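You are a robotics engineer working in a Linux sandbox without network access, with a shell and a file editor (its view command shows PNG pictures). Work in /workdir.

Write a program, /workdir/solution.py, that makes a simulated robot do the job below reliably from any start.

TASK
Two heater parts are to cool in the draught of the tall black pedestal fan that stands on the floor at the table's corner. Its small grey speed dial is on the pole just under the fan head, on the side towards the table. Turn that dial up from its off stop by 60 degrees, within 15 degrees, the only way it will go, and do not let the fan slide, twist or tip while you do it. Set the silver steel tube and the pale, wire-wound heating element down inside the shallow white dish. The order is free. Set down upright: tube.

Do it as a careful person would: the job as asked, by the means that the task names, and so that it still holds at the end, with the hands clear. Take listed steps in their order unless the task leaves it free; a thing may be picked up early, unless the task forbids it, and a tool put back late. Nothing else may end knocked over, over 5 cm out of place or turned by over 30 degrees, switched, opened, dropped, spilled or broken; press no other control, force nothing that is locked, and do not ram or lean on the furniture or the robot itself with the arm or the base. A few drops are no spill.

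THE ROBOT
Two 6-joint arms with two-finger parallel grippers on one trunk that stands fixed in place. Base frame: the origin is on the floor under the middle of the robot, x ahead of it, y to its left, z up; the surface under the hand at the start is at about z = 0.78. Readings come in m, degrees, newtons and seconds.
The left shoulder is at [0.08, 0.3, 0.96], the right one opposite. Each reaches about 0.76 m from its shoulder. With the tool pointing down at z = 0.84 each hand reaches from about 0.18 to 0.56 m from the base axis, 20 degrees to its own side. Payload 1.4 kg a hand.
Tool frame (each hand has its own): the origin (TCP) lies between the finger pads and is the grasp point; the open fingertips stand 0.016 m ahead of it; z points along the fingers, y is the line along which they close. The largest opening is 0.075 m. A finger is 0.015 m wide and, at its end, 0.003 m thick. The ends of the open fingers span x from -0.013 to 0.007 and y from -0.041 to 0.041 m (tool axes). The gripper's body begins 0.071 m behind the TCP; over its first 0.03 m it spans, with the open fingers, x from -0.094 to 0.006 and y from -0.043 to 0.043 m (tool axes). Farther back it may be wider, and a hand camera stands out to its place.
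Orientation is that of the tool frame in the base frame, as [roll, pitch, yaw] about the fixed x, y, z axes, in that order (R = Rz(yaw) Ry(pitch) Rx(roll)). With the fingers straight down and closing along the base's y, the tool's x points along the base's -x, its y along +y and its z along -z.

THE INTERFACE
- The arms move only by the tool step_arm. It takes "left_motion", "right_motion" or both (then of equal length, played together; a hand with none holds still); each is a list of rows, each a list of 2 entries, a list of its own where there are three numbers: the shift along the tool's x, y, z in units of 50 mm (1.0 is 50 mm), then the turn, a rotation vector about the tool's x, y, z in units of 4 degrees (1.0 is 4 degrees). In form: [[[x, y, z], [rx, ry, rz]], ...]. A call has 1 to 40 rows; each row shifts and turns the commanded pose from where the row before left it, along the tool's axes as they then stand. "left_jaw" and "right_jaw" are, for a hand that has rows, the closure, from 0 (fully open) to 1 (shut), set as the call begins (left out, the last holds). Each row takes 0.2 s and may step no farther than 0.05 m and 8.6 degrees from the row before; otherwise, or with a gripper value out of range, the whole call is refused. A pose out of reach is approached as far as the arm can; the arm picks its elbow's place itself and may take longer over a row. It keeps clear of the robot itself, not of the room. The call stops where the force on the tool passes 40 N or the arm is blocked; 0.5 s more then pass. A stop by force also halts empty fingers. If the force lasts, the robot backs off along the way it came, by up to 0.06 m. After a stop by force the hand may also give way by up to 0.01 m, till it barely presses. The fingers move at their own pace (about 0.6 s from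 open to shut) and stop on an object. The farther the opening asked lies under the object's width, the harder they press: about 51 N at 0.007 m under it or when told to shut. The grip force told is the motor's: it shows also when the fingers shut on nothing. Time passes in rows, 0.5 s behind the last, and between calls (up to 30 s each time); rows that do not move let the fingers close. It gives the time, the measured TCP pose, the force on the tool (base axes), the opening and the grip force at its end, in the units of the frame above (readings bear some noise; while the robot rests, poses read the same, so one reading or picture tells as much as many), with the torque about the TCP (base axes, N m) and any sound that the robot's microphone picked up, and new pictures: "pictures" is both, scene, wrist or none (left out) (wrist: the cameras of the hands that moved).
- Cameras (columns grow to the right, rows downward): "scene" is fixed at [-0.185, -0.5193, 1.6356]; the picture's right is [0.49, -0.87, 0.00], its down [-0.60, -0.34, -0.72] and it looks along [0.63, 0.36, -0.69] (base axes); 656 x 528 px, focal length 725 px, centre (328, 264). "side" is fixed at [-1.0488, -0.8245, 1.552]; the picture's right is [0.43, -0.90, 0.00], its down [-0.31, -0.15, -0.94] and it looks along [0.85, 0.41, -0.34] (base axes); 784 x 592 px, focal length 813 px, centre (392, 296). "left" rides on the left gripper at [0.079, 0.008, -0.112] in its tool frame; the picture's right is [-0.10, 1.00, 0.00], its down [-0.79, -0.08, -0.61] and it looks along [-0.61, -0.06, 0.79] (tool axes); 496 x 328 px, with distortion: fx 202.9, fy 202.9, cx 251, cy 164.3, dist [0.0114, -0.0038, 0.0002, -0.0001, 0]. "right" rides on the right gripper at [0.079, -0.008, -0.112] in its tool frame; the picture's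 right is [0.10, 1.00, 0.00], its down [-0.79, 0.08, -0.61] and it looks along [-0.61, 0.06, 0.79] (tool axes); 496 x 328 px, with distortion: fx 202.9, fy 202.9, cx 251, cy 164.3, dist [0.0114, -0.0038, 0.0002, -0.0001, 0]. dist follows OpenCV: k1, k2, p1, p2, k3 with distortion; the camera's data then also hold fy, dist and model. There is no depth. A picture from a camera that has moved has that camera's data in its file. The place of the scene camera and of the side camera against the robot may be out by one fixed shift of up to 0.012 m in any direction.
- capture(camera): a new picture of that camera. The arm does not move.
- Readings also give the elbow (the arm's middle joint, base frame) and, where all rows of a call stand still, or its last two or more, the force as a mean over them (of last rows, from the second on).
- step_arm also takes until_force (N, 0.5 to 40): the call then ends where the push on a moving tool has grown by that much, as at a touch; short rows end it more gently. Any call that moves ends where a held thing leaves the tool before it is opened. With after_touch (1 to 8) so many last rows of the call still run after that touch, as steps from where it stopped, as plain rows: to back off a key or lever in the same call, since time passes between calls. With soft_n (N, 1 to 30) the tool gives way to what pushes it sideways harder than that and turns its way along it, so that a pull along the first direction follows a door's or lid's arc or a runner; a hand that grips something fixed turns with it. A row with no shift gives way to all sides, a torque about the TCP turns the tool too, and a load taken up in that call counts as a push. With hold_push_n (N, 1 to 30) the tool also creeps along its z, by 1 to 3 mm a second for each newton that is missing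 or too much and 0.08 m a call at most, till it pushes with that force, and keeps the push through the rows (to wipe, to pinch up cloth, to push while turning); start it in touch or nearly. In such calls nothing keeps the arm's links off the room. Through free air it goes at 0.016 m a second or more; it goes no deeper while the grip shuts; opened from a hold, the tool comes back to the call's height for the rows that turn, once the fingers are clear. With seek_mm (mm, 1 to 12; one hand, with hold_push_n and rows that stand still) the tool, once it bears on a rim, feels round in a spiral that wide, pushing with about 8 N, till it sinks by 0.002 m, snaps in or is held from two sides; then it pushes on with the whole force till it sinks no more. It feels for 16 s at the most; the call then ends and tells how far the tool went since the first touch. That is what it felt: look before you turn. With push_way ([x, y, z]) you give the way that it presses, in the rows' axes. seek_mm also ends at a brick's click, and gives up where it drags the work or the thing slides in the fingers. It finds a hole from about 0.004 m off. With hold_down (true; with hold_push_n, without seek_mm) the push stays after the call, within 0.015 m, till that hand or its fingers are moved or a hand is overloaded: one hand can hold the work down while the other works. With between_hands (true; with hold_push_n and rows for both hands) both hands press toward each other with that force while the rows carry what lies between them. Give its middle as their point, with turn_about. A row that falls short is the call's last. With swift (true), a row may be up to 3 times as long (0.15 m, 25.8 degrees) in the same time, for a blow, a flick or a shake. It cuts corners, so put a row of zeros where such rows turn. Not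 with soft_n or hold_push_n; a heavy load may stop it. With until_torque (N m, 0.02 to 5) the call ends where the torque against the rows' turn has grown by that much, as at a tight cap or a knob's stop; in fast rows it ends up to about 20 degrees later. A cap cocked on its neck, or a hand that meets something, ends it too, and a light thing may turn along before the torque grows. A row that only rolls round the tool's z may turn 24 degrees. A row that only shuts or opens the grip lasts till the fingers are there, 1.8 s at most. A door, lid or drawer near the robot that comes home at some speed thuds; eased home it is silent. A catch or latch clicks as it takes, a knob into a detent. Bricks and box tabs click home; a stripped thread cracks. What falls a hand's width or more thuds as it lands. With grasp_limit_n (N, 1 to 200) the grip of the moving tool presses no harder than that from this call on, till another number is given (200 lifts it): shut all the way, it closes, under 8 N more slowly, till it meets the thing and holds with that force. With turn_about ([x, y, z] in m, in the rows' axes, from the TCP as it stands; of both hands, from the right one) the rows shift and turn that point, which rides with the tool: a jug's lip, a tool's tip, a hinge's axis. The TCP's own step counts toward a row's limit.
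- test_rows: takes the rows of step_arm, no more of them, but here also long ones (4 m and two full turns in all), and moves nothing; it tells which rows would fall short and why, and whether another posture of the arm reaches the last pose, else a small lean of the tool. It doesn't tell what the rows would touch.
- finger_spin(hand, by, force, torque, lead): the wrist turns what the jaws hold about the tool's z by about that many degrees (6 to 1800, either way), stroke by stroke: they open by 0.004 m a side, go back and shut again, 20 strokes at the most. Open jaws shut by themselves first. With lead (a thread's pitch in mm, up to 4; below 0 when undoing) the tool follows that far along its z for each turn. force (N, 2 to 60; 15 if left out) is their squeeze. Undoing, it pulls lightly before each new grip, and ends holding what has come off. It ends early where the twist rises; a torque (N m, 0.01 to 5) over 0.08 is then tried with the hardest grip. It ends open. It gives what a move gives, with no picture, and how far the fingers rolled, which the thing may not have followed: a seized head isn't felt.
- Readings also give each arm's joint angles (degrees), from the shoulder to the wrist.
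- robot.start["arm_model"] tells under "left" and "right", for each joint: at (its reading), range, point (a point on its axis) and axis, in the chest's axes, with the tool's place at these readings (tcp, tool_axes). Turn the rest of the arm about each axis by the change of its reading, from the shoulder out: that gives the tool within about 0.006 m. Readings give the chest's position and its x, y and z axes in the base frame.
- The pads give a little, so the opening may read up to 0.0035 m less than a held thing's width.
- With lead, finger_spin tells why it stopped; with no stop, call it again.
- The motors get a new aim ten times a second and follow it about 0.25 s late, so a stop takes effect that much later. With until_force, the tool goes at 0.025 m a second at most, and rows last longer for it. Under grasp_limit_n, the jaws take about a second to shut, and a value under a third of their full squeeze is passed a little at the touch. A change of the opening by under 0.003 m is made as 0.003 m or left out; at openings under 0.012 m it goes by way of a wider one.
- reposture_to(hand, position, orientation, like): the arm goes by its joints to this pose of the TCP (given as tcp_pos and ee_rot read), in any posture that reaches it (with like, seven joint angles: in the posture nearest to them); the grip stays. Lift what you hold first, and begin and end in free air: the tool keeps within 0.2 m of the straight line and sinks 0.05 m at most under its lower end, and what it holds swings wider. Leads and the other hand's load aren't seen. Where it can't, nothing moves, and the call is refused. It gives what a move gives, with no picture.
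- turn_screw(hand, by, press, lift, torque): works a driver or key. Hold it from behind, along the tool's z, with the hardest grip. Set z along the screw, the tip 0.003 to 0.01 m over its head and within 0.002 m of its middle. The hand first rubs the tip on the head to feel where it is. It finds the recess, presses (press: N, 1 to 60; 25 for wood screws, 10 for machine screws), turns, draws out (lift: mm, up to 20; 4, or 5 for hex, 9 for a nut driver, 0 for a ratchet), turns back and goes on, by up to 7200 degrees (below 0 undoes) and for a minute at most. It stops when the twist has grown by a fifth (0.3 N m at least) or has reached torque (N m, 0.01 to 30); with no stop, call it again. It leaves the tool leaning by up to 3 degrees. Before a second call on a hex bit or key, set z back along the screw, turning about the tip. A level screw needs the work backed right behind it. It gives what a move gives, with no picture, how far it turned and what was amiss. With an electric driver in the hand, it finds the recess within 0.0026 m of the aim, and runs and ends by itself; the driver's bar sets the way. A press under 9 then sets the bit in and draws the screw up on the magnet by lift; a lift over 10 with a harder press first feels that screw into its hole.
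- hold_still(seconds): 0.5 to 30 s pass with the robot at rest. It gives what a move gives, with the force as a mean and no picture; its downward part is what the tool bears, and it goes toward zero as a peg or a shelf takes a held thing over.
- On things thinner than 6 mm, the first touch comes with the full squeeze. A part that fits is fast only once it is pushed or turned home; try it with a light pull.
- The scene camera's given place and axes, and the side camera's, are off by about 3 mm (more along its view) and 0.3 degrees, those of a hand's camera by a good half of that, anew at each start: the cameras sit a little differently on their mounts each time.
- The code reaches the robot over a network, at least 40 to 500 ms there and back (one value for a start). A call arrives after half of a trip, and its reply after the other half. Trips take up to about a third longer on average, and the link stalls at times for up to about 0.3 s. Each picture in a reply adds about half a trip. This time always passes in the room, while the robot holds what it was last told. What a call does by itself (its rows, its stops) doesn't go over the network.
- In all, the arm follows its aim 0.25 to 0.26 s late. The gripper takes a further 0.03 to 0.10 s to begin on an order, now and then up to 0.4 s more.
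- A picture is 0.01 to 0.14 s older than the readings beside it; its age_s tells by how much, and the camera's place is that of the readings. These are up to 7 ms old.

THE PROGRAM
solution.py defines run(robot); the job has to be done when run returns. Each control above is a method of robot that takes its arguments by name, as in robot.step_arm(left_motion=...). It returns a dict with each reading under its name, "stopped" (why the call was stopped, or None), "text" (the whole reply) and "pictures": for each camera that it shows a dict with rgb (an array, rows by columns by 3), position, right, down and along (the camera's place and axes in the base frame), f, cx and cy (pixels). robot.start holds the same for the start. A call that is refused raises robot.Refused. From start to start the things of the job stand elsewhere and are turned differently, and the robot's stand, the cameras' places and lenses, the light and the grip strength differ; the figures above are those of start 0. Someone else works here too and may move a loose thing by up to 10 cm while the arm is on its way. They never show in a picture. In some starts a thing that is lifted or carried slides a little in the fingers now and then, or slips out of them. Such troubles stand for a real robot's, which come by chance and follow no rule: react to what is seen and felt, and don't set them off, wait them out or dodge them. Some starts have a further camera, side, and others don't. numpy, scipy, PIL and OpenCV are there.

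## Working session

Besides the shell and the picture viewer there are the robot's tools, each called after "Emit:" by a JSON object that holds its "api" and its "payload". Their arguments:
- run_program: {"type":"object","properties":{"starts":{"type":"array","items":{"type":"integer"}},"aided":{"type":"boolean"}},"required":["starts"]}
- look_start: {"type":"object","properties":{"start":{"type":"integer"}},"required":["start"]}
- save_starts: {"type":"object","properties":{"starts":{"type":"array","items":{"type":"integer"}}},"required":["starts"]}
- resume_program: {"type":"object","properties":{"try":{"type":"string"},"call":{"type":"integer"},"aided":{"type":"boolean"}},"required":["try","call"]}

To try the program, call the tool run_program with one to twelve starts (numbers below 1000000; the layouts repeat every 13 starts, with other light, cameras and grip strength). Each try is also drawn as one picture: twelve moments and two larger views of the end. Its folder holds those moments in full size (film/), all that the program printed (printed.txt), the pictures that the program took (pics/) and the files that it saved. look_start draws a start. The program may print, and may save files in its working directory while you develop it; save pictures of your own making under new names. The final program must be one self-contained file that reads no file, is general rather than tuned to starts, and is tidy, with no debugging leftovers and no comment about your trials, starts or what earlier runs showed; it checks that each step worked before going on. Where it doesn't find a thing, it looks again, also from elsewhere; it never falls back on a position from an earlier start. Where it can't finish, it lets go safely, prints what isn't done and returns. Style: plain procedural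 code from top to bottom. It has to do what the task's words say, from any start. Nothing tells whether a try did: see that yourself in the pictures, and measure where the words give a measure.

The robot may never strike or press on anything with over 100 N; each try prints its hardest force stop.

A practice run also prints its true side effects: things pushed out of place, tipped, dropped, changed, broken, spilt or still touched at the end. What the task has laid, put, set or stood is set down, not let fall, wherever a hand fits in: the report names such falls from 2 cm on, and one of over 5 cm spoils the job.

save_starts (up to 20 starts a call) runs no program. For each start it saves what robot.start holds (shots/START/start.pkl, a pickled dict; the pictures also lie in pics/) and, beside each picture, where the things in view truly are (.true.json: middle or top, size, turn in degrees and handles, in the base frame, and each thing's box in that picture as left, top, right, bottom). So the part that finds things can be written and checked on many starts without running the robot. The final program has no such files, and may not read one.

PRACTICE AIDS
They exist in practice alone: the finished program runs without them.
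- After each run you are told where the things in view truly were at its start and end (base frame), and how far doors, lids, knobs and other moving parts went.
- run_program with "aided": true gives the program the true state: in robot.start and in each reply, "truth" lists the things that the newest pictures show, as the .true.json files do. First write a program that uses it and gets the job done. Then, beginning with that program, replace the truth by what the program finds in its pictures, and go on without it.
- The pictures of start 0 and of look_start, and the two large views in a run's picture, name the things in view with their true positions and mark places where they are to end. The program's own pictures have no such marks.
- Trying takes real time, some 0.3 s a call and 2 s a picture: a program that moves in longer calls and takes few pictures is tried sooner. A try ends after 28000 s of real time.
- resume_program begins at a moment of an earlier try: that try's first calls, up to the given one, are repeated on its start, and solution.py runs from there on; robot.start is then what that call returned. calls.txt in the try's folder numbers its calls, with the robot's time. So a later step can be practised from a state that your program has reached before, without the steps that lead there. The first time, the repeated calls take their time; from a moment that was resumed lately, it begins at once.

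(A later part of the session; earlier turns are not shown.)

```bash
cd /workdir; cat src/p3b.py src/p4.py
```

```text
# ---------------------------------------------------------------- finding the objects

FRESH = {name: [metres, metres, degrees, 0.0003, 0.05, 0.05] for name, metres, degrees in
         (("bench", 0.02, 2), ("fan", 0.015, 6), ("dish", 0.01, 5), ("element", 0.008, 6), ("tube", 0.008, 5))}
LEANING = [0.008, 0.008, 6, 0.004, 4, 4]
CONVINCING = {"bench": 0.45, "fan": 0.4, "dish": 0.55, "element": 0.58, "tube": 0.5}


def guess_bench(belief, views):
    """Where the corner of a pale, colourless top fits best into a plan of the room at table height."""
    cells = np.stack(combos(*[np.arange(-130, 131) / 100] * 2, [TABLE_Z]), -1).reshape(261, 261, 3)
    plan = 0
    for view in views:
        low, high = view["image"].min(-1), view["image"].max(-1)
        pale = np.clip((low - 1.5 * (high - low) - np.percentile(high, 95) + 0.7) / 0.2, -1, 1)
        plan = plan + sample((pale * view["free"]).astype(np.float32), project(view, camera_of(belief[0], view), cells))
    plan, pattern, options = plan.clip(-0.3, 1), np.full((140, 43), -1, np.float32), []
    pattern[20:, :33] = 1
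    for yaw in range(-90, 91, 2):
        turned = (cells @ turn(Z, yaw).T)[..., :2]
        scores = cv2.filter2D(sample(plan, turned[..., ::-1] * 100 + 130), -1, pattern, None, (33, 20), 0, cv2.BORDER_CONSTANT)
        scores[np.linalg.norm(turned, axis=-1) > 0.8] = 0
        options.append((scores.max(), *turned.reshape(-1, 2)[np.argmax(scores)], yaw))
    corner, nearby = flat(*max(options)[1:]), combos(np.arange(-0.3, 0.31, 0.02), [-0.02, 0, 0.02], [-3, 0, 3])
    return [values_of(corner), *search(belief, views, "bench", values_of(corner @ flat(*nearby, 0)), 0.02, 3)]


def guess_fan(belief, views):
    """Places for the fan: on the floor near the bench's corner, facing the bench."""
    x, y, swing = combos(np.arange(-0.4, 0.8, 0.025), np.arange(0.1, 0.8, 0.025), np.arange(-45, 46, 15))
    poses = place_of(belief[0], "bench") @ flat(x, y, np.degrees(np.arctan2(-0.18 - y, 0.5 - x)) + swing, -TABLE_Z)
    places = search(belief, views, "fan", values_of(poses), 0.025, 12, 3)
    return [*places, *values_of(pose_of(places[0]) @ flat(0, 0, [-30, -15, 15, 30], 0))]


def bench_spots(state, step, swing):
    """A grid of frames over the part of the bench that is within reach."""
    x, y, yaw = combos(np.arange(0, 0.9, step), np.arange(-0.005, 0.015 - BENCH_WIDTH, -step), np.arange(0, 180, 1.5 * swing))
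    spots = place_of(state, "bench") @ flat(x, y, yaw, 0)
    return spots[np.min([apart(spots, shift(arm_base(hand)))[0] for hand in HANDS], 0) < 0.88]


def resting(state, name, poses, known):
    """A part's poses, raised where it is on the floor of the dish, and how far its middle line keeps from the things."""
    line = carry(poses, thing_balls(name)[:, :3])
    if "dish" in known:
        lowest = carry(inverse(place_of(state, "dish")), line[np.arange(len(line)), line[..., 2].argmin(1)])
        poses = shift(DISH_FLOOR * Z * np.all(np.abs(lowest[:, :2]) < DISH_HALF, 1, keepdims=True)) @ poses
    return poses, gap(obstacles_of(state, known, 0)[1:], line + 0.003 * Z, 0)


def guess_thing(belief, views, name, known):
    """Places for a loose thing on the bench or in the dish, clear of the known ones."""
    step, swing = {"dish": (0.016, 8), "tube": (0.008, 180), "element": (0.012, 10)}[name]
    poses = bench_spots(belief[0], step, swing)
    if name != "dish":
        poses, room = resting(belief[0], name, poses, known)
        poses = poses[room > 0.003]
    return search(belief, views, name, values_of(poses), step, swing)


def guess_fallen(belief, views, name, known):
    """Places for a part that lies or leans on something. A tube keeps the top end that it was last thought to have."""
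    spots, guesses = bench_spots(belief[0], 0.012, 10), []
    beside = spots[resting(belief[0], name, spots @ lying(name), known)[1] < 0.02]
    leaning = (beside[:, None] @ lying(name, np.r_[-62:-11:10, 12:63:10])).reshape(-1, 4, 4)
    for poses, most in ((spots @ lying(name), 1), (leaning, 0.024)):
        poses, room = resting(belief[0], name, poses, known)
        guesses += search(belief, views, name, values_of(poses[(room > 0.01) & (room < most)]), 0.012, 10)
    poses = pose_of(np.array(guesses))
    if name == "tube":
        poses[poses[:, :3, 2] @ place_of(belief[0], name)[:3, 2] < 0] @= END_FOR_END
    return list(values_of(poses))


def spread_of(name, values):
    """The doubt about a place that has just been guessed."""
    return LEANING if np.any(np.abs(np.sin(np.radians(2 * values[4:]))) > 0.15) else FRESH[name]


def find(belief, views, name, known, fallen):
    """The state in which an object shows best in these pictures, and how many of its edges are found there: none, if
    it is not convincing."""
    if name in THINGS:
        views = [unexplained(belief[0], view, [other for other in known if other != "fan"]) for view in views]
        guesses = guess_thing(belief, views, name, known) + (guess_fallen(belief, views, name, known) if fallen else [])
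    else:
        guesses = guess_fan(belief, views) if name == "fan" else guess_bench(belief, views)
    if belief[0][SLOT[name]].any():
        guesses.append(belief[0][SLOT[name]])
    fits = [align(assume(belief, SLOT[name], guess, spread_of(name, guess)), views, [name], known + [name]) for guess in guesses]
    for (state, _), score, tally in sorted(fits, key=lambda fit: -fit[1]):
        found, visible = tally[name]
        dark = darkness(state, views, name, known) if name in PARTS and not toppled(name, place_of(state, name)) else 1
        debug("find", name, state[SLOT[name]], round(score), tally[name].round(), round(float(dark), 2), [round(f[1]) for f in fits])
        if found > max(25, CONVINCING[name] * visible) and dark > 0.45:
            return state, found
    return belief[0], 0


def study(job, views, wanted=()):
    """Bring the belief up to these pictures: search for the wanted objects that are missing or fit poorly, and give
    up the things that have left their places. Returns the names of the objects that show well."""
    before, untried, hints = job["belief"], [name for name in wanted if name != job["held"]], []
    while True:
        known = job["known"]
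        names = [name for name in known if name != job["held"]]
        job["belief"], _, tally = align(before, views, names, known, hints) if names else (before, 0, {})
        debug("tally", {name: t.round().tolist() for name, t in tally.items()})
        for name in [name for name in untried if name not in tally or tally[name][0] < 0.7 * tally[name][1] - 5]:
            if name != "bench" and "bench" not in known:
                return []
            untried.remove(name)
            others = [other for other in known if other != name]
            state, found = find((job["belief"][0], job["belief"][1] + 0.1 * before[1]), views, name, others, name in job["fallen"])
            if found > 1.25 * tally.get(name, [0])[0] + 5:
                before = assume(before, SLOT[name], state[SLOT[name]], spread_of(name, state[SLOT[name]]))
                job["known"], hints = others + [name], [state]
                break
        else:
            gone = [name for name in THINGS if name in wanted and name in names and tally[name][0] < 0.35 * tally[name][1] - 5]
            if not gone:
                return [name for name in names if tally[name][0] > max(12, 0.38 * tally[name][1])]
            job["known"] = [name for name in known if name not in gone]


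def look(job, hand, wanted=(), pictures="wrist"):
    """Take pictures and study them. Returns the names of the objects that show well."""
    views = photograph(job, hand, pictures)
    for name in THINGS:
        job["belief"] = loosen(job["belief"], SLOT[name][:3], 1, [0.001, 0.001, 0.5])
    if holding(job, hand):
        carried = values_of(tool_pose(job, hand) @ inverse(job["grip"]))
        job["belief"] = assume(job["belief"], SLOT[job["held"]], carried, FRESH[job["held"]])
    return study(job, views, wanted)


def nearest_hand(point):
    return min(HANDS, key=lambda hand: np.linalg.norm(point - arm_base(hand)))


def look_down_at(job, hand, target, wanted):
    """Look at a place on the bench from above, and with the fixed cameras."""
    offsets = job["rng"].uniform([-0.3, -0.3, 0.2], [0.3, 0.3, 0.34], (8000, 3))
    rise(job, hand)
    go_to_view(job, hand, target, target + offsets, -8 * np.linalg.norm(offsets[:, :2], axis=1), 0.035)
    return look(job, hand, wanted, "both")


def find_room(job):
    """Find the bench and the fan, and then make sure of them with the hand that is farther from the bench."""
    start = job["reply"]
    views = [make_view(start, name) for name in start["pictures"]]
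    for attempt in range(4):
        study(job, views, OBJECTS[:2])
        if "fan" in job["known"]:
            break
        for hand in HANDS:
            glide(job, hand, shift(0.015 * Z) @ tool_pose(job, hand) @ frame(turn(Z, (-1) ** attempt * 20), 0 * Z))
        views = photograph(job, "left") + photograph(job, "right", "both")
    else:
        return False
    hand = HANDS[nearest_hand(place(job, "bench")[:3, 3]) == "right"]
    target = carry(place(job, "fan"), np.array([[0.05, 0, 1.08]]))
    eyes = arm_base(hand) + job["rng"].uniform([0.05, -0.3, -0.1], [0.45, 0.3, 0.2], (8000, 3))
    if go_to_view(job, hand, target, eyes, -10 * np.abs(np.linalg.norm(eyes - target, axis=1) - 0.5), 0.045):
        views = views + photograph(job, hand)
    rough = job["belief"], job["known"]
    job["belief"], job["known"] = first_belief(start), []
    for name in OBJECTS[:2]:
        job["belief"] = assume(job["belief"], SLOT[name], rough[0][0][SLOT[name]], FRESH[name])
    study(job, views, OBJECTS)
    if "fan" not in job["known"]:
        job["belief"], job["known"] = rough
    return True


def find_things(job, hand):
    """Search for the loose things that are missing, first where they were last seen and then along the bench; give
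    up those that are nowhere to be seen. A part that is not soon found again may have fallen over."""
    along = np.array([[0.3, -0.15, 0], [0.5, -0.18, 0], [0.12, -0.15, 0], [0.4, -0.08, 0], [0.25, -0.25, 0], [0.6, -0.12, 0]])
    last_seen = [place(job, name)[:3, 3] * [1, 1, 0] + TABLE_Z * Z for name in missing(job) if place(job, name)[2, 3] > 0]
    for count, target in enumerate(2 * last_seen + list(carry(place(job, "bench"), along))):
        if count > 2:
            job["fallen"] |= set(missing(job)) & set(PARTS)
        if missing(job):
            look_down_at(job, hand, target, missing(job))
    job["expected"] = [name for name in THINGS if name in job["known"]]


def close_views(job, hand, middle, directions):
    """Pictures of a point from close by, as nearly from these directions as the arm can manage."""
    views, offsets = [], job["rng"].uniform(-0.2, 0.2, (30000, 3))
    for direction in directions:
        misses = np.linalg.norm(offsets - 0.165 * unit(direction), axis=1)
        rise(job, hand)
        if go_to_view(job, hand, middle, middle + offsets[misses < 0.14], -40 * misses[misses < 0.14], 0.025):
            views += photograph(job, hand)
    return views or photograph(job, hand)


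def reorient(job, name, change):
    values = values_of(place(job, name) @ change)
    job["belief"] = assume(job["belief"], SLOT[name], values, np.multiply(spread_of(name, values), 0.25))


def examine_tube(job, hand):
    """Look closely at the toppled tube, from its ends and from above, to fix its place and tell its foot from its top."""
    evidence = 0
    for _ in range(3):
        pose = place(job, "tube")
        directions = pose[:3, 1] + np.outer([0.8, -0.8, 0.1, -0.1], pose[:3, 2])
        views = close_views(job, hand, carry(pose, TUBE_HEIGHT / 2 * Z[None]), directions)
        forget(job, "tube")
        study(job, views, ["tube"])
        if "tube" not in job["known"] or not toppled("tube", place(job, "tube")):
            return
        evidence += sum(groove_depth(job["belief"][0], view, False) - groove_depth(job["belief"][0], view, True) for view in views)
        debug("grooves", [[round(float(groove_depth(job["belief"][0], view, top)), 2) for top in (False, True)] for view in views])
        if abs(evidence) > 0.25:
            break
    reorient(job, "tube", END_FOR_END if evidence < 0 else np.eye(4))


def examine_element(job, hand):
    """Whether the element has rolled over in its fall, so that its terminals are no longer on top. If they are on a
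    side, that side is made its -y side."""
    pose = place(job, "element")
    views = close_views(job, hand, carry(pose, ELEMENT_HALF[2] * Z[None]), Z + np.outer([1.2, 0, -1.2], pose[:3, 1]))
    study(job, views, ["element"])
    scores = np.fmax.reduce([brassiness(job["belief"][0], view, job["known"]) for view in views])
    face = np.argmax(np.nan_to_num(scores, nan=0.11).max(1))
    debug("brass", face, scores.round(2).tolist())
    reorient(job, "element", flat(0, 0, 180 * (face == 1), 0))
    return face > 0
# ---------------------------------------------------------------- the dial
# The cage leaves no room in front of the dial, so the hand takes it by the rim from the side and swings round its axis.

DIAL_TURN, DIAL_STROKE, DIAL_OPENING = 60, 22, 0.044


def dial_grip(job, side, swing, back=0.0):
    """The tool at the dial's rim, swung the way that turns it up; side 1 is the side of the OFF mark."""
    level = frame(turn(Z, -17 * side) @ np.array([-X, side * Z, side * Y]).T, [DIAL_OUT + 0.002, -side * (back + 0.001), 0])
    return place(job, "fan") @ frame(turn(X, -np.asarray(swing)), DIAL_Z * Z) @ level


def choose_dial_grip(job):
    """The hand, the side and the middle angle of the stroke that has the most room."""
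    options, swings = [], np.arange(-25, 26, 2.5)
    for hand in HANDS:
        for side in (1, -1):
            poses = np.array([dial_grip(job, side, swings, back) for back in (0, 0.04, 0.08)])
            free, q = leeway(job, hand, poses, DIAL_OPENING)
            worth = (free + 0.0002 * np.minimum(joint_margin(q), 20)).min(0) - 0.003 * np.abs(q[0, :, 4]) / 45
            options += [(worth[i - 4:i + 5].min(), hand, side, swings[i]) for i in range(4, len(swings) - 4)]
    return max(options)


def watch_fan(job, hand):
    """Look at the fan with a hand's camera. Returns the picture, or None if the fan was not recognised in it."""
    views = photograph(job, hand)
    belief, _, tally = align(job["belief"], views, ["fan"], job["known"])
    found, visible = tally["fan"]
    debug("fan", tally["fan"].round(), belief[0][SLOT["fan"]], belief[0][SLOT[hand]][:12].round(1))
    if found < max(12, 0.4 * visible):
        return None
    job["belief"] = belief
    return views[0]


def go_to_dial_view(job, hand, side, room):
    """Bring the camera to where it sees the face of the dial."""
    fan, knob = place(job, "fan"), np.array([DIAL_OUT, 0, DIAL_Z])
    offsets = job["rng"].uniform([0.02, 0.05, -0.12], [0.13, 0.24, 0.14], (12000, 3)) * [1, -side, 1]
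    merits = np.log(offsets[:, 0] / (offsets ** 2).sum(1)) + 3 * offsets[:, 2]
    posture = solve_joints(hand, dial_grip(job, side, 0, 0.05))
    return go_to_view(job, hand, carry(fan, knob[None]), carry(fan, knob + offsets), merits, room, posture)


def pointer_angle(job, view):
    """The angle from OFF at which a bright line best matches the dial's face, and how well it does (up to 1)."""
    eye, face = eyes_of(job["belief"][0], view, "fan"), DIAL_OUT + DIAL_HALF + 0.0011
    disc = project(view, eye, facing(lathe(*[(r, face) for r in np.arange(0.002, 0.0101, 0.0005)]), DIAL_Z))
    angles, line = np.arange(-15, 196), beads([face, -0.002, 0], [face, -0.0105, 0], 12)
    lines = project(view, eye, carry(frame(turn(X, -angles), DIAL_Z * Z), line))
    patterns = np.exp(-((disc - lines[:, :, None]) ** 2).sum(-1) / 2).sum(1)
    u, v = (disc - disc.mean(0)).T
    shading = np.linalg.qr(np.c_[np.ones(len(disc)), u, v, u * u, u * v, v * v])[0]
    seen, patterns = (unit(a - a @ shading @ shading.T) for a in (sample(view["image"], disc).mean(-1), patterns))
    return angles[np.argmax(patterns @ seen)], (patterns @ seen).max()


def read_dial(job, hand, side):
    """The dial's angle as its pointer shows it, or None."""
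    for _ in range(4):
        view = watch_fan(job, hand) if go_to_dial_view(job, hand, side, 0.015) else None
        if view is not None:
            angle, sureness = pointer_angle(job, view)
            debug("pointer", angle, sureness)
            if sureness > 0.55:
                return angle
    return None


def stroke_dial(job, hand, side, middle, degrees):
    """Turn the dial by this much in short strokes. Returns how much of it the hand has made with a good grip."""
    count = int(np.ceil(abs(1.04 * degrees) / DIAL_STROKE))
    swings = middle + np.linspace(-0.52, 0.52, 9) * degrees / count
    if not travel(job, hand, dial_grip(job, side, swings[0], 0.08), 0.01):
        return 0
    for back in (0.035, 0):
        if watch_fan(job, hand) is None or glide(job, hand, dial_grip(job, side, swings[0], back), 0.04):
            glide(job, hand, dial_grip(job, side, swings[0], 0.08))
            return 0
    watch_fan(job, hand)
    made, swing = 0, swings[0]
    for _ in range(count):
        if swing != swings[0] and follow(job, hand, dial_grip(job, side, swings[::-1][1:]), 0.04):
            break
        swing = swings[0]
        settle(job, hand, dial_grip(job, side, swing))
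        set_jaws(job, hand, 0, 6, grasp_limit_n=30)
        debug("shut", job=job, hand=hand, goal=dial_grip(job, side, swing))
        held = abs(opening_of(job, hand) - 2 * DIAL_RADIUS) < 0.005
        if held:
            held, swing = not follow(job, hand, dial_grip(job, side, swings[1:]), 0.03), swings[-1]
        debug("swung", job=job, hand=hand, goal=dial_grip(job, side, swing))
        set_jaws(job, hand, DIAL_OPENING)
        if not held:
            break
        made += degrees / count
    glide(job, hand, dial_grip(job, side, swing, 0.08), 0.05)
    return made


def turn_dial(job):
    """Returns what is amiss, or None."""
    worth, hand, side, middle = choose_dial_grip(job)
    if worth < -0.02:
        return "no hand reaches the dial"
    set_jaws(job, hand, DIAL_OPENING, 1)
    if not any(go_to_dial_view(job, hand, side, 0.035) and watch_fan(job, hand) for _ in range(4)):
        return "the dial was not found"
    angle = 0
    for _ in range(5):
        clicks = job["clicks"]
        made = stroke_dial(job, hand, side, choose_dial_grip(job)[3], DIAL_TURN - angle)
        seen, in_detent = read_dial(job, hand, side), job["clicks"] > clicks
        if seen is None and not in_detent:
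            return "the dial's pointer could not be read"
        angle = angle + made if seen is None else seen
        if abs(angle - DIAL_TURN) < (20 if in_detent else 7):
            return None
    return f"the dial stands at about {angle:.0f} degrees"
```

```bash
cd /workdir; cat src/p5.py src/p6.py src/p9.py
```

```text
# ---------------------------------------------------------------- choosing the grips and the spots
# A step takes a part to the dish, or to a spot on the bench where it can be gripped better. There a toppled tube may be
# laid on its side, and an element that has rolled over is set on an edge, from which it tips on to its next face.
# Seven numbers from -1 to 1 choose how: the tool's tilt, the grip's place along the part, the side that the tool comes
# from, the spot's x, y and yaw, and the sidestep.

PART_WIDTH = {"element": 0.028, "tube": 2 * TUBE_RADIUS}
TAKE_ROOM, LEAVE_ROOM, HOVER, GRIP_FORCE = 0.028, 0.02, 0.07, 25
MARGINS = {"fan": (0.012, 0.05), "bench": (0.005, 0.035), "dish": (0.002, 0.025), "element": (0.004, 0.035), "tube": (0.005, 0.04)}


def grip_of(name, goal, pose, choice):
    """The tool's pose in the frame of a part that stands or lies like this."""
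    tilt, along, side = 70 * choice[..., 0], choice[..., 1:2], 180 * choice[..., 2]
    if name == "element":
        height = 0.029 if goal == "edge" else 0.022
        return frame(turn(Z, 180 * np.round(side / 180)) @ turn(Y, 180 - tilt), 0.03 * along * X + height * Z)
    if toppled(name, pose):
        way = np.where(side < 0, -1, 1)
        return frame(turn(Z, -90 * way) @ turn(Y, 180 - way * (90 + tilt)), (0.052 + 0.035 * along) * Z + 0.004 * Y)
    return frame(turn(Z, side) @ turn(Y, 180 - tilt), (0.064 + 0.018 * along) * Z)


def sidestep(job, name, pose, choice):
    """A fallen part may lie against something: the open jaws then come down off its middle and draw it away."""
    most = 0.02 if toppled(name, pose) else 0.01 * (name == "element" and name in job["fallen"])
    return shift(most * choice[..., 6:] * Y)


def spot_of(job, goal, choice):
    x, y, yaw = np.moveaxis(choice[..., 3:6], -1, 0)
    if goal == "dish":
        return place(job, goal) @ flat(0.07 * x, 0.05 * y, 180 * yaw, DISH_FLOOR)
    spot = place(job, "bench") @ flat(0.35 + 0.27 * x, 0.1 * y - 0.18, 180 * yaw, 0)
    return spot @ {"bench": np.eye(4), "side": lying("tube"), "edge": ON_EDGE}[goal]


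def backed(pose, metres):
    """The tool drawn back from a pose: between straight up and along its fingers, or along them if one is underneath."""
    return shift(metres * unit(Z * (np.abs(pose[..., 2:3, 1]) < 0.6) - pose[..., :3, 2])) @ pose


def strains(job, hand, steps, choices):
    """For each row of choices, how tight each of its margins is: 0 is ample, 1 is the least that will do."""
    def strain(margin, least, ample):
        return np.maximum(ample - margin, 0) / (ample - least)

    def room_from(other, centres, radii):
        return gap(object_obstacles(other, np.eye(4), 0), carry(inverse(where[other]), centres), radii)

    where, rows = {name: place(job, name) for name in job["known"]}, []
    for index, ((name, goal), choice) in enumerate(zip(steps, np.swapaxes(choices, 0, 1))):
        in_hand, others = index == 0 and name == job["held"], [other for other in where if other != name]
        grip = job["grip"] if in_hand else grip_of(name, goal, where[name], choice)
        spot, balls = spot_of(job, goal, choice), thing_balls(name)
        start = where[name] @ grip @ sidestep(job, name, where[name], choice)
        for pose, room, back in [(spot @ grip, LEAVE_ROOM, 0.05)] + [(start, TAKE_ROOM, 0.07)] * (not in_hand):
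            poses = np.array([pose, shift(HOVER * Z) @ pose, backed(pose, back)])
            q, margin = reach_margin(job, hand, poses)
            centres, radii = body_balls(hand, q, PART_WIDTH[name] + room)
            fingertips = np.linalg.norm(centres - poses[..., None, :3, 3], axis=-1, keepdims=True) < 0.045
            rows += [strain(margin.min(0), 5, 35), strain(gap(own_body(job, hand), centres, radii).min(0), 0, 0.04)]
            for other in others:
                points = centres + 0.025 * Z * fingertips if other == "bench" else centres
                rows.append(strain(room_from(other, points, radii).min(0), *MARGINS[other]))
        for other in [other for other in others if other in THINGS and other != goal]:
            rows.append(strain(room_from(other, carry(spot, balls[:, :3]), balls[:, 3]), *MARGINS[other]))
        walls = wall_gap(inverse(where["dish"]) @ spot, name)
        rows.append(strain(walls, 0.004, 0.028) if goal == "dish" else strain(-walls, 0, 0.05))
        rows += [0.7 * np.abs(choice[:, 1]), 0.8 * np.abs(choice[:, 6])]
        where[name] = spot @ inverse(ON_EDGE) @ shift(2 * ELEMENT_HALF * Y) if goal == "edge" else spot
    return np.transpose(rows)


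def choose(job, hand, steps, seed=None, rounds=50):
    """Breed the best choices for these steps. Returns their cost, their tightest strain, and themselves."""
    rng = job["rng"]
    brood = rng.uniform(-1, 1, (600, len(steps), 7)) if seed is None else seed[None]
    pool, costs = brood[:0], np.zeros(0)
    for niche in np.linspace(0.9 if seed is None else 0, -0.3, rounds):
        pool, costs = np.concatenate([pool, brood]), np.r_[costs, (strains(job, hand, steps, brood) ** 3).sum(1)]
        pool, costs = pool[np.argsort(costs)[:200]], np.sort(costs)[:200]
        outdone = np.tril(np.abs(pool[:, None] - pool).max((2, 3)) < niche, -1).any(1)
        pool, costs = pool[~outdone][:24], costs[~outdone][:24]
        parents = np.where(rng.random((200, len(steps))) < 0.15, *rng.integers(len(pool), size=(2, 200, 1)))
        sizes = np.exp(rng.uniform(-4, 0.3, (200, len(steps), 1))) * (rng.random((200, len(steps), 7)) < 0.4)
        brood = pool[parents, np.arange(len(steps))] + sizes * rng.normal(size=sizes.shape)
        brood[..., 2::3] = (brood[..., 2::3] + 1) % 2 - 1
        brood = brood.clip(-1, 1)
    return costs[0], strains(job, hand, steps, pool[:1]).max(), pool[0]


def plan_roll(job, hand):
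    steps = [("element", "edge"), ("element", "dish")]
    _, tightest, choices = choose(job, hand, steps)
    debug("roll", round(tightest, 2), choices.round(2).tolist())
    return (steps, choices) if tightest < 1.1 else None


def plan_steps(job, hand, parts):
    """The steps and choices that get these parts, or else one of them, into the dish with the most room; None if there
    is too little."""
    direct = [[(name, "dish") for name in order] for order in sorted({tuple(parts), tuple(parts[::-1])})]
    stages = [(name, "bench") for name in parts] + [(name, "side") for name in parts if toppled(name, place(job, name))]
    plans = []
    for options in (direct, [[stage] + steps for stage in stages for steps in direct]):
        for steps in options:
            cost, tightest, choices = choose(job, hand, steps)
            debug("plan", steps, round(cost, 2), round(tightest, 2), choices.round(2).tolist())
            plans.append((cost + 0.8 * len(steps) + 0.3 * (steps[-1][0] == "element"), tightest, steps, choices))
        cost, tightest, steps, choices = min(plans, key=lambda plan: plan[0] + 5 * (plan[1] > 1))
        if tightest < 0.85:
            break
    if tightest < 1.1:
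        return steps, choices
    return None if len(parts) == 1 else plan_steps(job, hand, parts[:1]) or plan_steps(job, hand, parts[1:])
# ---------------------------------------------------------------- taking a part and setting it down


def near(a, b, metres, degrees):
    distance, angle = apart(a, b)
    return distance < metres and angle < degrees


def holding(job, hand):
    """Whether the part is still between the fingers. One that has slipped out must be searched for."""
    name = job["held"]
    if name is not None and abs(opening_of(job, hand) - PART_WIDTH[name]) > 0.008:
        debug("dropped", job=job, hand=hand)
        below = np.r_[tool_pose(job, hand)[:2, 3], 0, TABLE_Z, 0, 0]
        job["held"], job["belief"] = None, assume(job["belief"], SLOT[name], below, FRESH[name])
        job["fallen"].add(name)
        forget(job, name)
    return job["held"] is not None


def squared(name, grip):
    """The grip as it is once the jaws have centred the part and lined it up with themselves."""
    closing = unit(grip[:3, 1] * ([1, 1, 0] if name == "tube" else Y))
    return frame(rotmat(np.cross(grip[:3, 1], closing)) @ grip[:3, :3], grip[:3, 3] - closing * (closing @ grip[:3, 3]))


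def take(job, hand, name, aim, choice):
    """Grip a part and lift it. Returns whether it hangs in the fingers. A toppled tube shows too poorly from close by
    to be searched for afresh."""
    grip = grip_of(name, aim, place(job, name), choice) @ sidestep(job, name, place(job, name), choice)
    planned, opening = place(job, name) @ grip, PART_WIDTH[name] + TAKE_ROOM
    wanted = [] if toppled(name, place(job, name)) else [name]
    set_jaws(job, hand, opening)
    if not travel(job, hand, backed(planned, 0.07)):
        return False
    for back in (0.035, 0):
        seen = name in look(job, hand, wanted) or not wanted
        goal = place(job, name) @ grip
        debug("take", back, seen, job=job, hand=hand, goal=goal)
        if not seen or not near(goal, planned, 0.02, 10) or settle(job, hand, backed(goal, back), 0.003) > 0.007:
            break
    else:
        set_jaws(job, hand, 0, 7, grasp_limit_n=GRIP_FORCE)
        debug("shut", job=job, hand=hand, goal=goal)
        if abs(opening_of(job, hand) - PART_WIDTH[name]) < 0.006:
            job["held"], job["grip"] = name, squared(name, inverse(place(job, name)) @ tool_pose(job, hand))
            job["set down"].discard(name)
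            glide(job, hand, shift(HOVER * Z) @ goal, 0.05)
            debug("lifted", job=job, hand=hand, goal=goal)
            return holding(job, hand)
        set_jaws(job, hand, opening)
    glide(job, hand, backed(planned, 0.07), 0.05)
    forget(job, name)
    return False


def ferry(job, hand, goal):
    """Carry the held part on a level way well within the bench, so that it cannot fall far; failing that, on any way."""
    now, steps = tool_pose(job, hand), np.linspace(0, 1, 25)
    level = link_frames(hand, np.linspace(*solve_joints(hand, np.array([now, goal])), len(steps)))[3] @ inverse(job["grip"])
    level[:, :3, 3] = np.linspace(level[0, :3, 3], level[-1, :3, 3], len(steps))
    bends = np.stack(combos(*[np.linspace(-0.15, 0.15, 11)] * 2, [0.012, 0.035, 0.06]), -1)
    ways = shift(np.sin(np.pi * steps)[:, None] * bends[:, None]) @ level
    free = leeway(job, hand, ways @ job["grip"], opening_of(job, hand))[0]
    x, y, _ = np.moveaxis(carry(inverse(place(job, "bench")), ways[..., :3, 3]), -1, 0)
    costs = (np.maximum(1 - free / 0.035, 0) ** 2 + 5 * np.maximum(0.1 - np.minimum(x, -y), 0)).mean(1) + np.abs(bends) @ [0.3, 0.3, 5]
    costs[free.min(1) < min(0.015, free[0, 0] - 0.002, free[0, -1] - 0.002)] = np.inf
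    debug("ferry", bends[np.argmin(costs)], costs.min().round(2), free[np.argmin(costs)].min().round(3))
    if costs.min() < np.inf and free[0, -1] > 0:
        follow(job, hand, ways[np.argmin(costs)] @ job["grip"])
    else:
        travel(job, hand, goal, 0.008, 0.1)


def lower_to_touch(job, hand, goal):
    """Lower the held part in short steps until it bears on something, which is early if it has slid in the fingers;
    then ease off. Returns whether it does."""
    height, lag = (tool_pose(job, hand) - goal)[2, 3], 0
    for _ in range(16):
        aim = min(height - 0.009, 0.045)
        stopped = glide(job, hand, shift(aim * Z) @ goal, 0.03)
        height = (tool_pose(job, hand) - goal)[2, 3]
        debug("down", round(aim * 1000), job=job, hand=hand, goal=goal)
        lag = lag + height - aim if height - aim > 0.004 else 0
        if stopped or not holding(job, hand) or height < -0.02:
            break
        if lag > 0.005 + min(max(height - 0.004, 0), 0.006):
            send(job, hand, shift((lag - 0.003) * Z) @ job["command"][hand][None])
            return True
    return False


def let_go(job, hand, spot):
    name, values = job["held"], np.r_[values_of(tool_pose(job, hand) @ inverse(job["grip"]))[:3], values_of(spot)[3:]]
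    job["held"], job["belief"] = None, assume(job["belief"], SLOT[name], values, FRESH[name])
    job["set down"].add(name)
    if spot[2, 2] > 0.99:
        job["fallen"].discard(name)
    set_jaws(job, hand, PART_WIDTH[name] + LEAVE_ROOM, 4)
    debug("open", job=job, hand=hand)
    glide(job, hand, backed(tool_pose(job, hand), 0.06), 0.04)
    if name == "element" and name in job["fallen"]:
        forget(job, name)


def put(job, hand, steps, choices):
    """Carry the held part to its spot, watching the dish, and set it down; failing that, where it was taken."""
    name, origin, touching = steps[0][0], place(job, steps[0][0]), False
    for attempt in range(14):
        dish = place(job, "dish")
        look(job, hand, ["dish"], "both")
        if job["held"] is None:
            return
        moved = "dish" not in job["known"] or not near(dish, place(job, "dish"), 0.012, 6)
        if touching and (attempt > 9 or not moved):
            break
        if touching:
            glide(job, hand, shift(HOVER * Z) @ tool_pose(job, hand), 0.05)
        if moved and attempt < 9:
            look_down_at(job, hand, place(job, "dish")[:3, 3], THINGS)
            find_things(job, hand)
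        if not holding(job, hand):
            return
        spot = origin
        if "dish" in job["known"] and attempt < 9:
            if attempt == 0 or strains(job, hand, steps, choices[None]).max() > 0.95:
                _, tightest, choices = choose(job, hand, steps, choices, 15)
                if tightest > 1.1:
                    _, tightest, choices = choose(job, hand, steps)
                debug("spot", tightest, choices.round(2).tolist())
            if strains(job, hand, steps, choices[None]).max() < 1.2:
                spot = spot_of(job, steps[0][1], choices[0])
        goal = spot @ job["grip"]
        debug("put", attempt, job=job, hand=hand, goal=goal)
        touching = near(shift(HOVER * Z) @ goal, tool_pose(job, hand), 0.025, 15) and lower_to_touch(job, hand, goal)
        if not touching and holding(job, hand):
            low = (goal - tool_pose(job, hand))[2, 3] + HOVER
            if low > 0.02:
                glide(job, hand, shift(low * Z) @ tool_pose(job, hand), 0.05)
            ferry(job, hand, shift(HOVER * Z) @ goal)
    else:
        lower_to_touch(job, hand, shift((origin @ job["grip"] - tool_pose(job, hand))[2, 3] * Z) @ tool_pose(job, hand))
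    if holding(job, hand):
        let_go(job, hand, spot)


def in_dish(job, name):
    if name not in job["known"] or "dish" not in job["known"]:
        return False
    pose = inverse(place(job, "dish")) @ place(job, name)
    return wall_gap(pose, name) > -0.004 and pose[2, 2] > 0.98 and pose[2, 3] < DISH_FLOOR + 0.005


def move_parts(job, hand):
    """Set both parts down in the dish, and see them there."""
    doubts = 0
    for attempt in range(14):
        find_things(job, hand)
        if "dish" not in job["known"]:
            return
        look_down_at(job, hand, place(job, "dish")[:3, 3], THINGS)
        if "tube" in job["known"] and toppled("tube", place(job, "tube")) and not missing(job):
            examine_tube(job, hand)
        rolled = "element" in job["fallen"] & set(job["known"]) and not missing(job) and examine_element(job, hand)
        if missing(job):
            continue
        parts = [name for name in PARTS if name in job["known"] and not (in_dish(job, name) and name in job["set down"])]
        if not parts or doubts > 1:
            return
        plan = (rolled and attempt < 9 and plan_roll(job, hand)) or plan_steps(job, hand, parts)
        if plan is None:
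            doubts += 1
            for name in parts:
                forget(job, name)
        elif take(job, hand, *plan[0][0], plan[1][0]):
            put(job, hand, *plan)


# ---------------------------------------------------------------- the job


def withdraw(job, hand):
    home = shift(0.05 * Z) @ read_pose(job["robot"].start, hand)
    rise(job, hand)
    if leeway(job, hand, home[None], opening_of(job, hand))[0][0] > 0.04:
        travel(job, hand, home)


def do_job(job):
    """Returns a list of what is not done. The dial comes last, so that no hand works long beside the running fan."""
    if not find_room(job):
        return ["the bench and the fan were not found, so nothing was touched"]
    hand = nearest_hand(carry(place(job, "bench"), np.array([[0.3, -0.18, 0]]))[0])
    move_parts(job, hand)
    dial_hand = choose_dial_grip(job)[1]
    amiss = turn_dial(job)
    withdraw(job, dial_hand)
    move_parts(job, hand)
    withdraw(job, hand)
    return [amiss] * bool(amiss) + [f"the {name} is not set down in the dish" for name in PARTS if not in_dish(job, name)]


def run(robot):
    amiss = do_job(start_job(robot))
    print("Not done: " + "; ".join(amiss) if amiss else "Done: both parts are in the dish and the dial is turned up.")
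def debug(*a, job=None, hand=None, goal=None):
    if job is not None:
        r = job["reply"]
        a += ("t", r["t"], r["stopped"], "F", r[hand + "_contact_force"], "w", r[hand + "_width"], r[hand + "_finger_force"], r.get("heard", ""))
        if goal is not None:
            now = tool_pose(job, hand)
            a += ("off", ((now[:3, 3] - goal[:3, 3]) * 1000).round(1), round(float(apart(goal, now)[1]), 1))
    print(*a, file=open("debug.txt", "a"))
```

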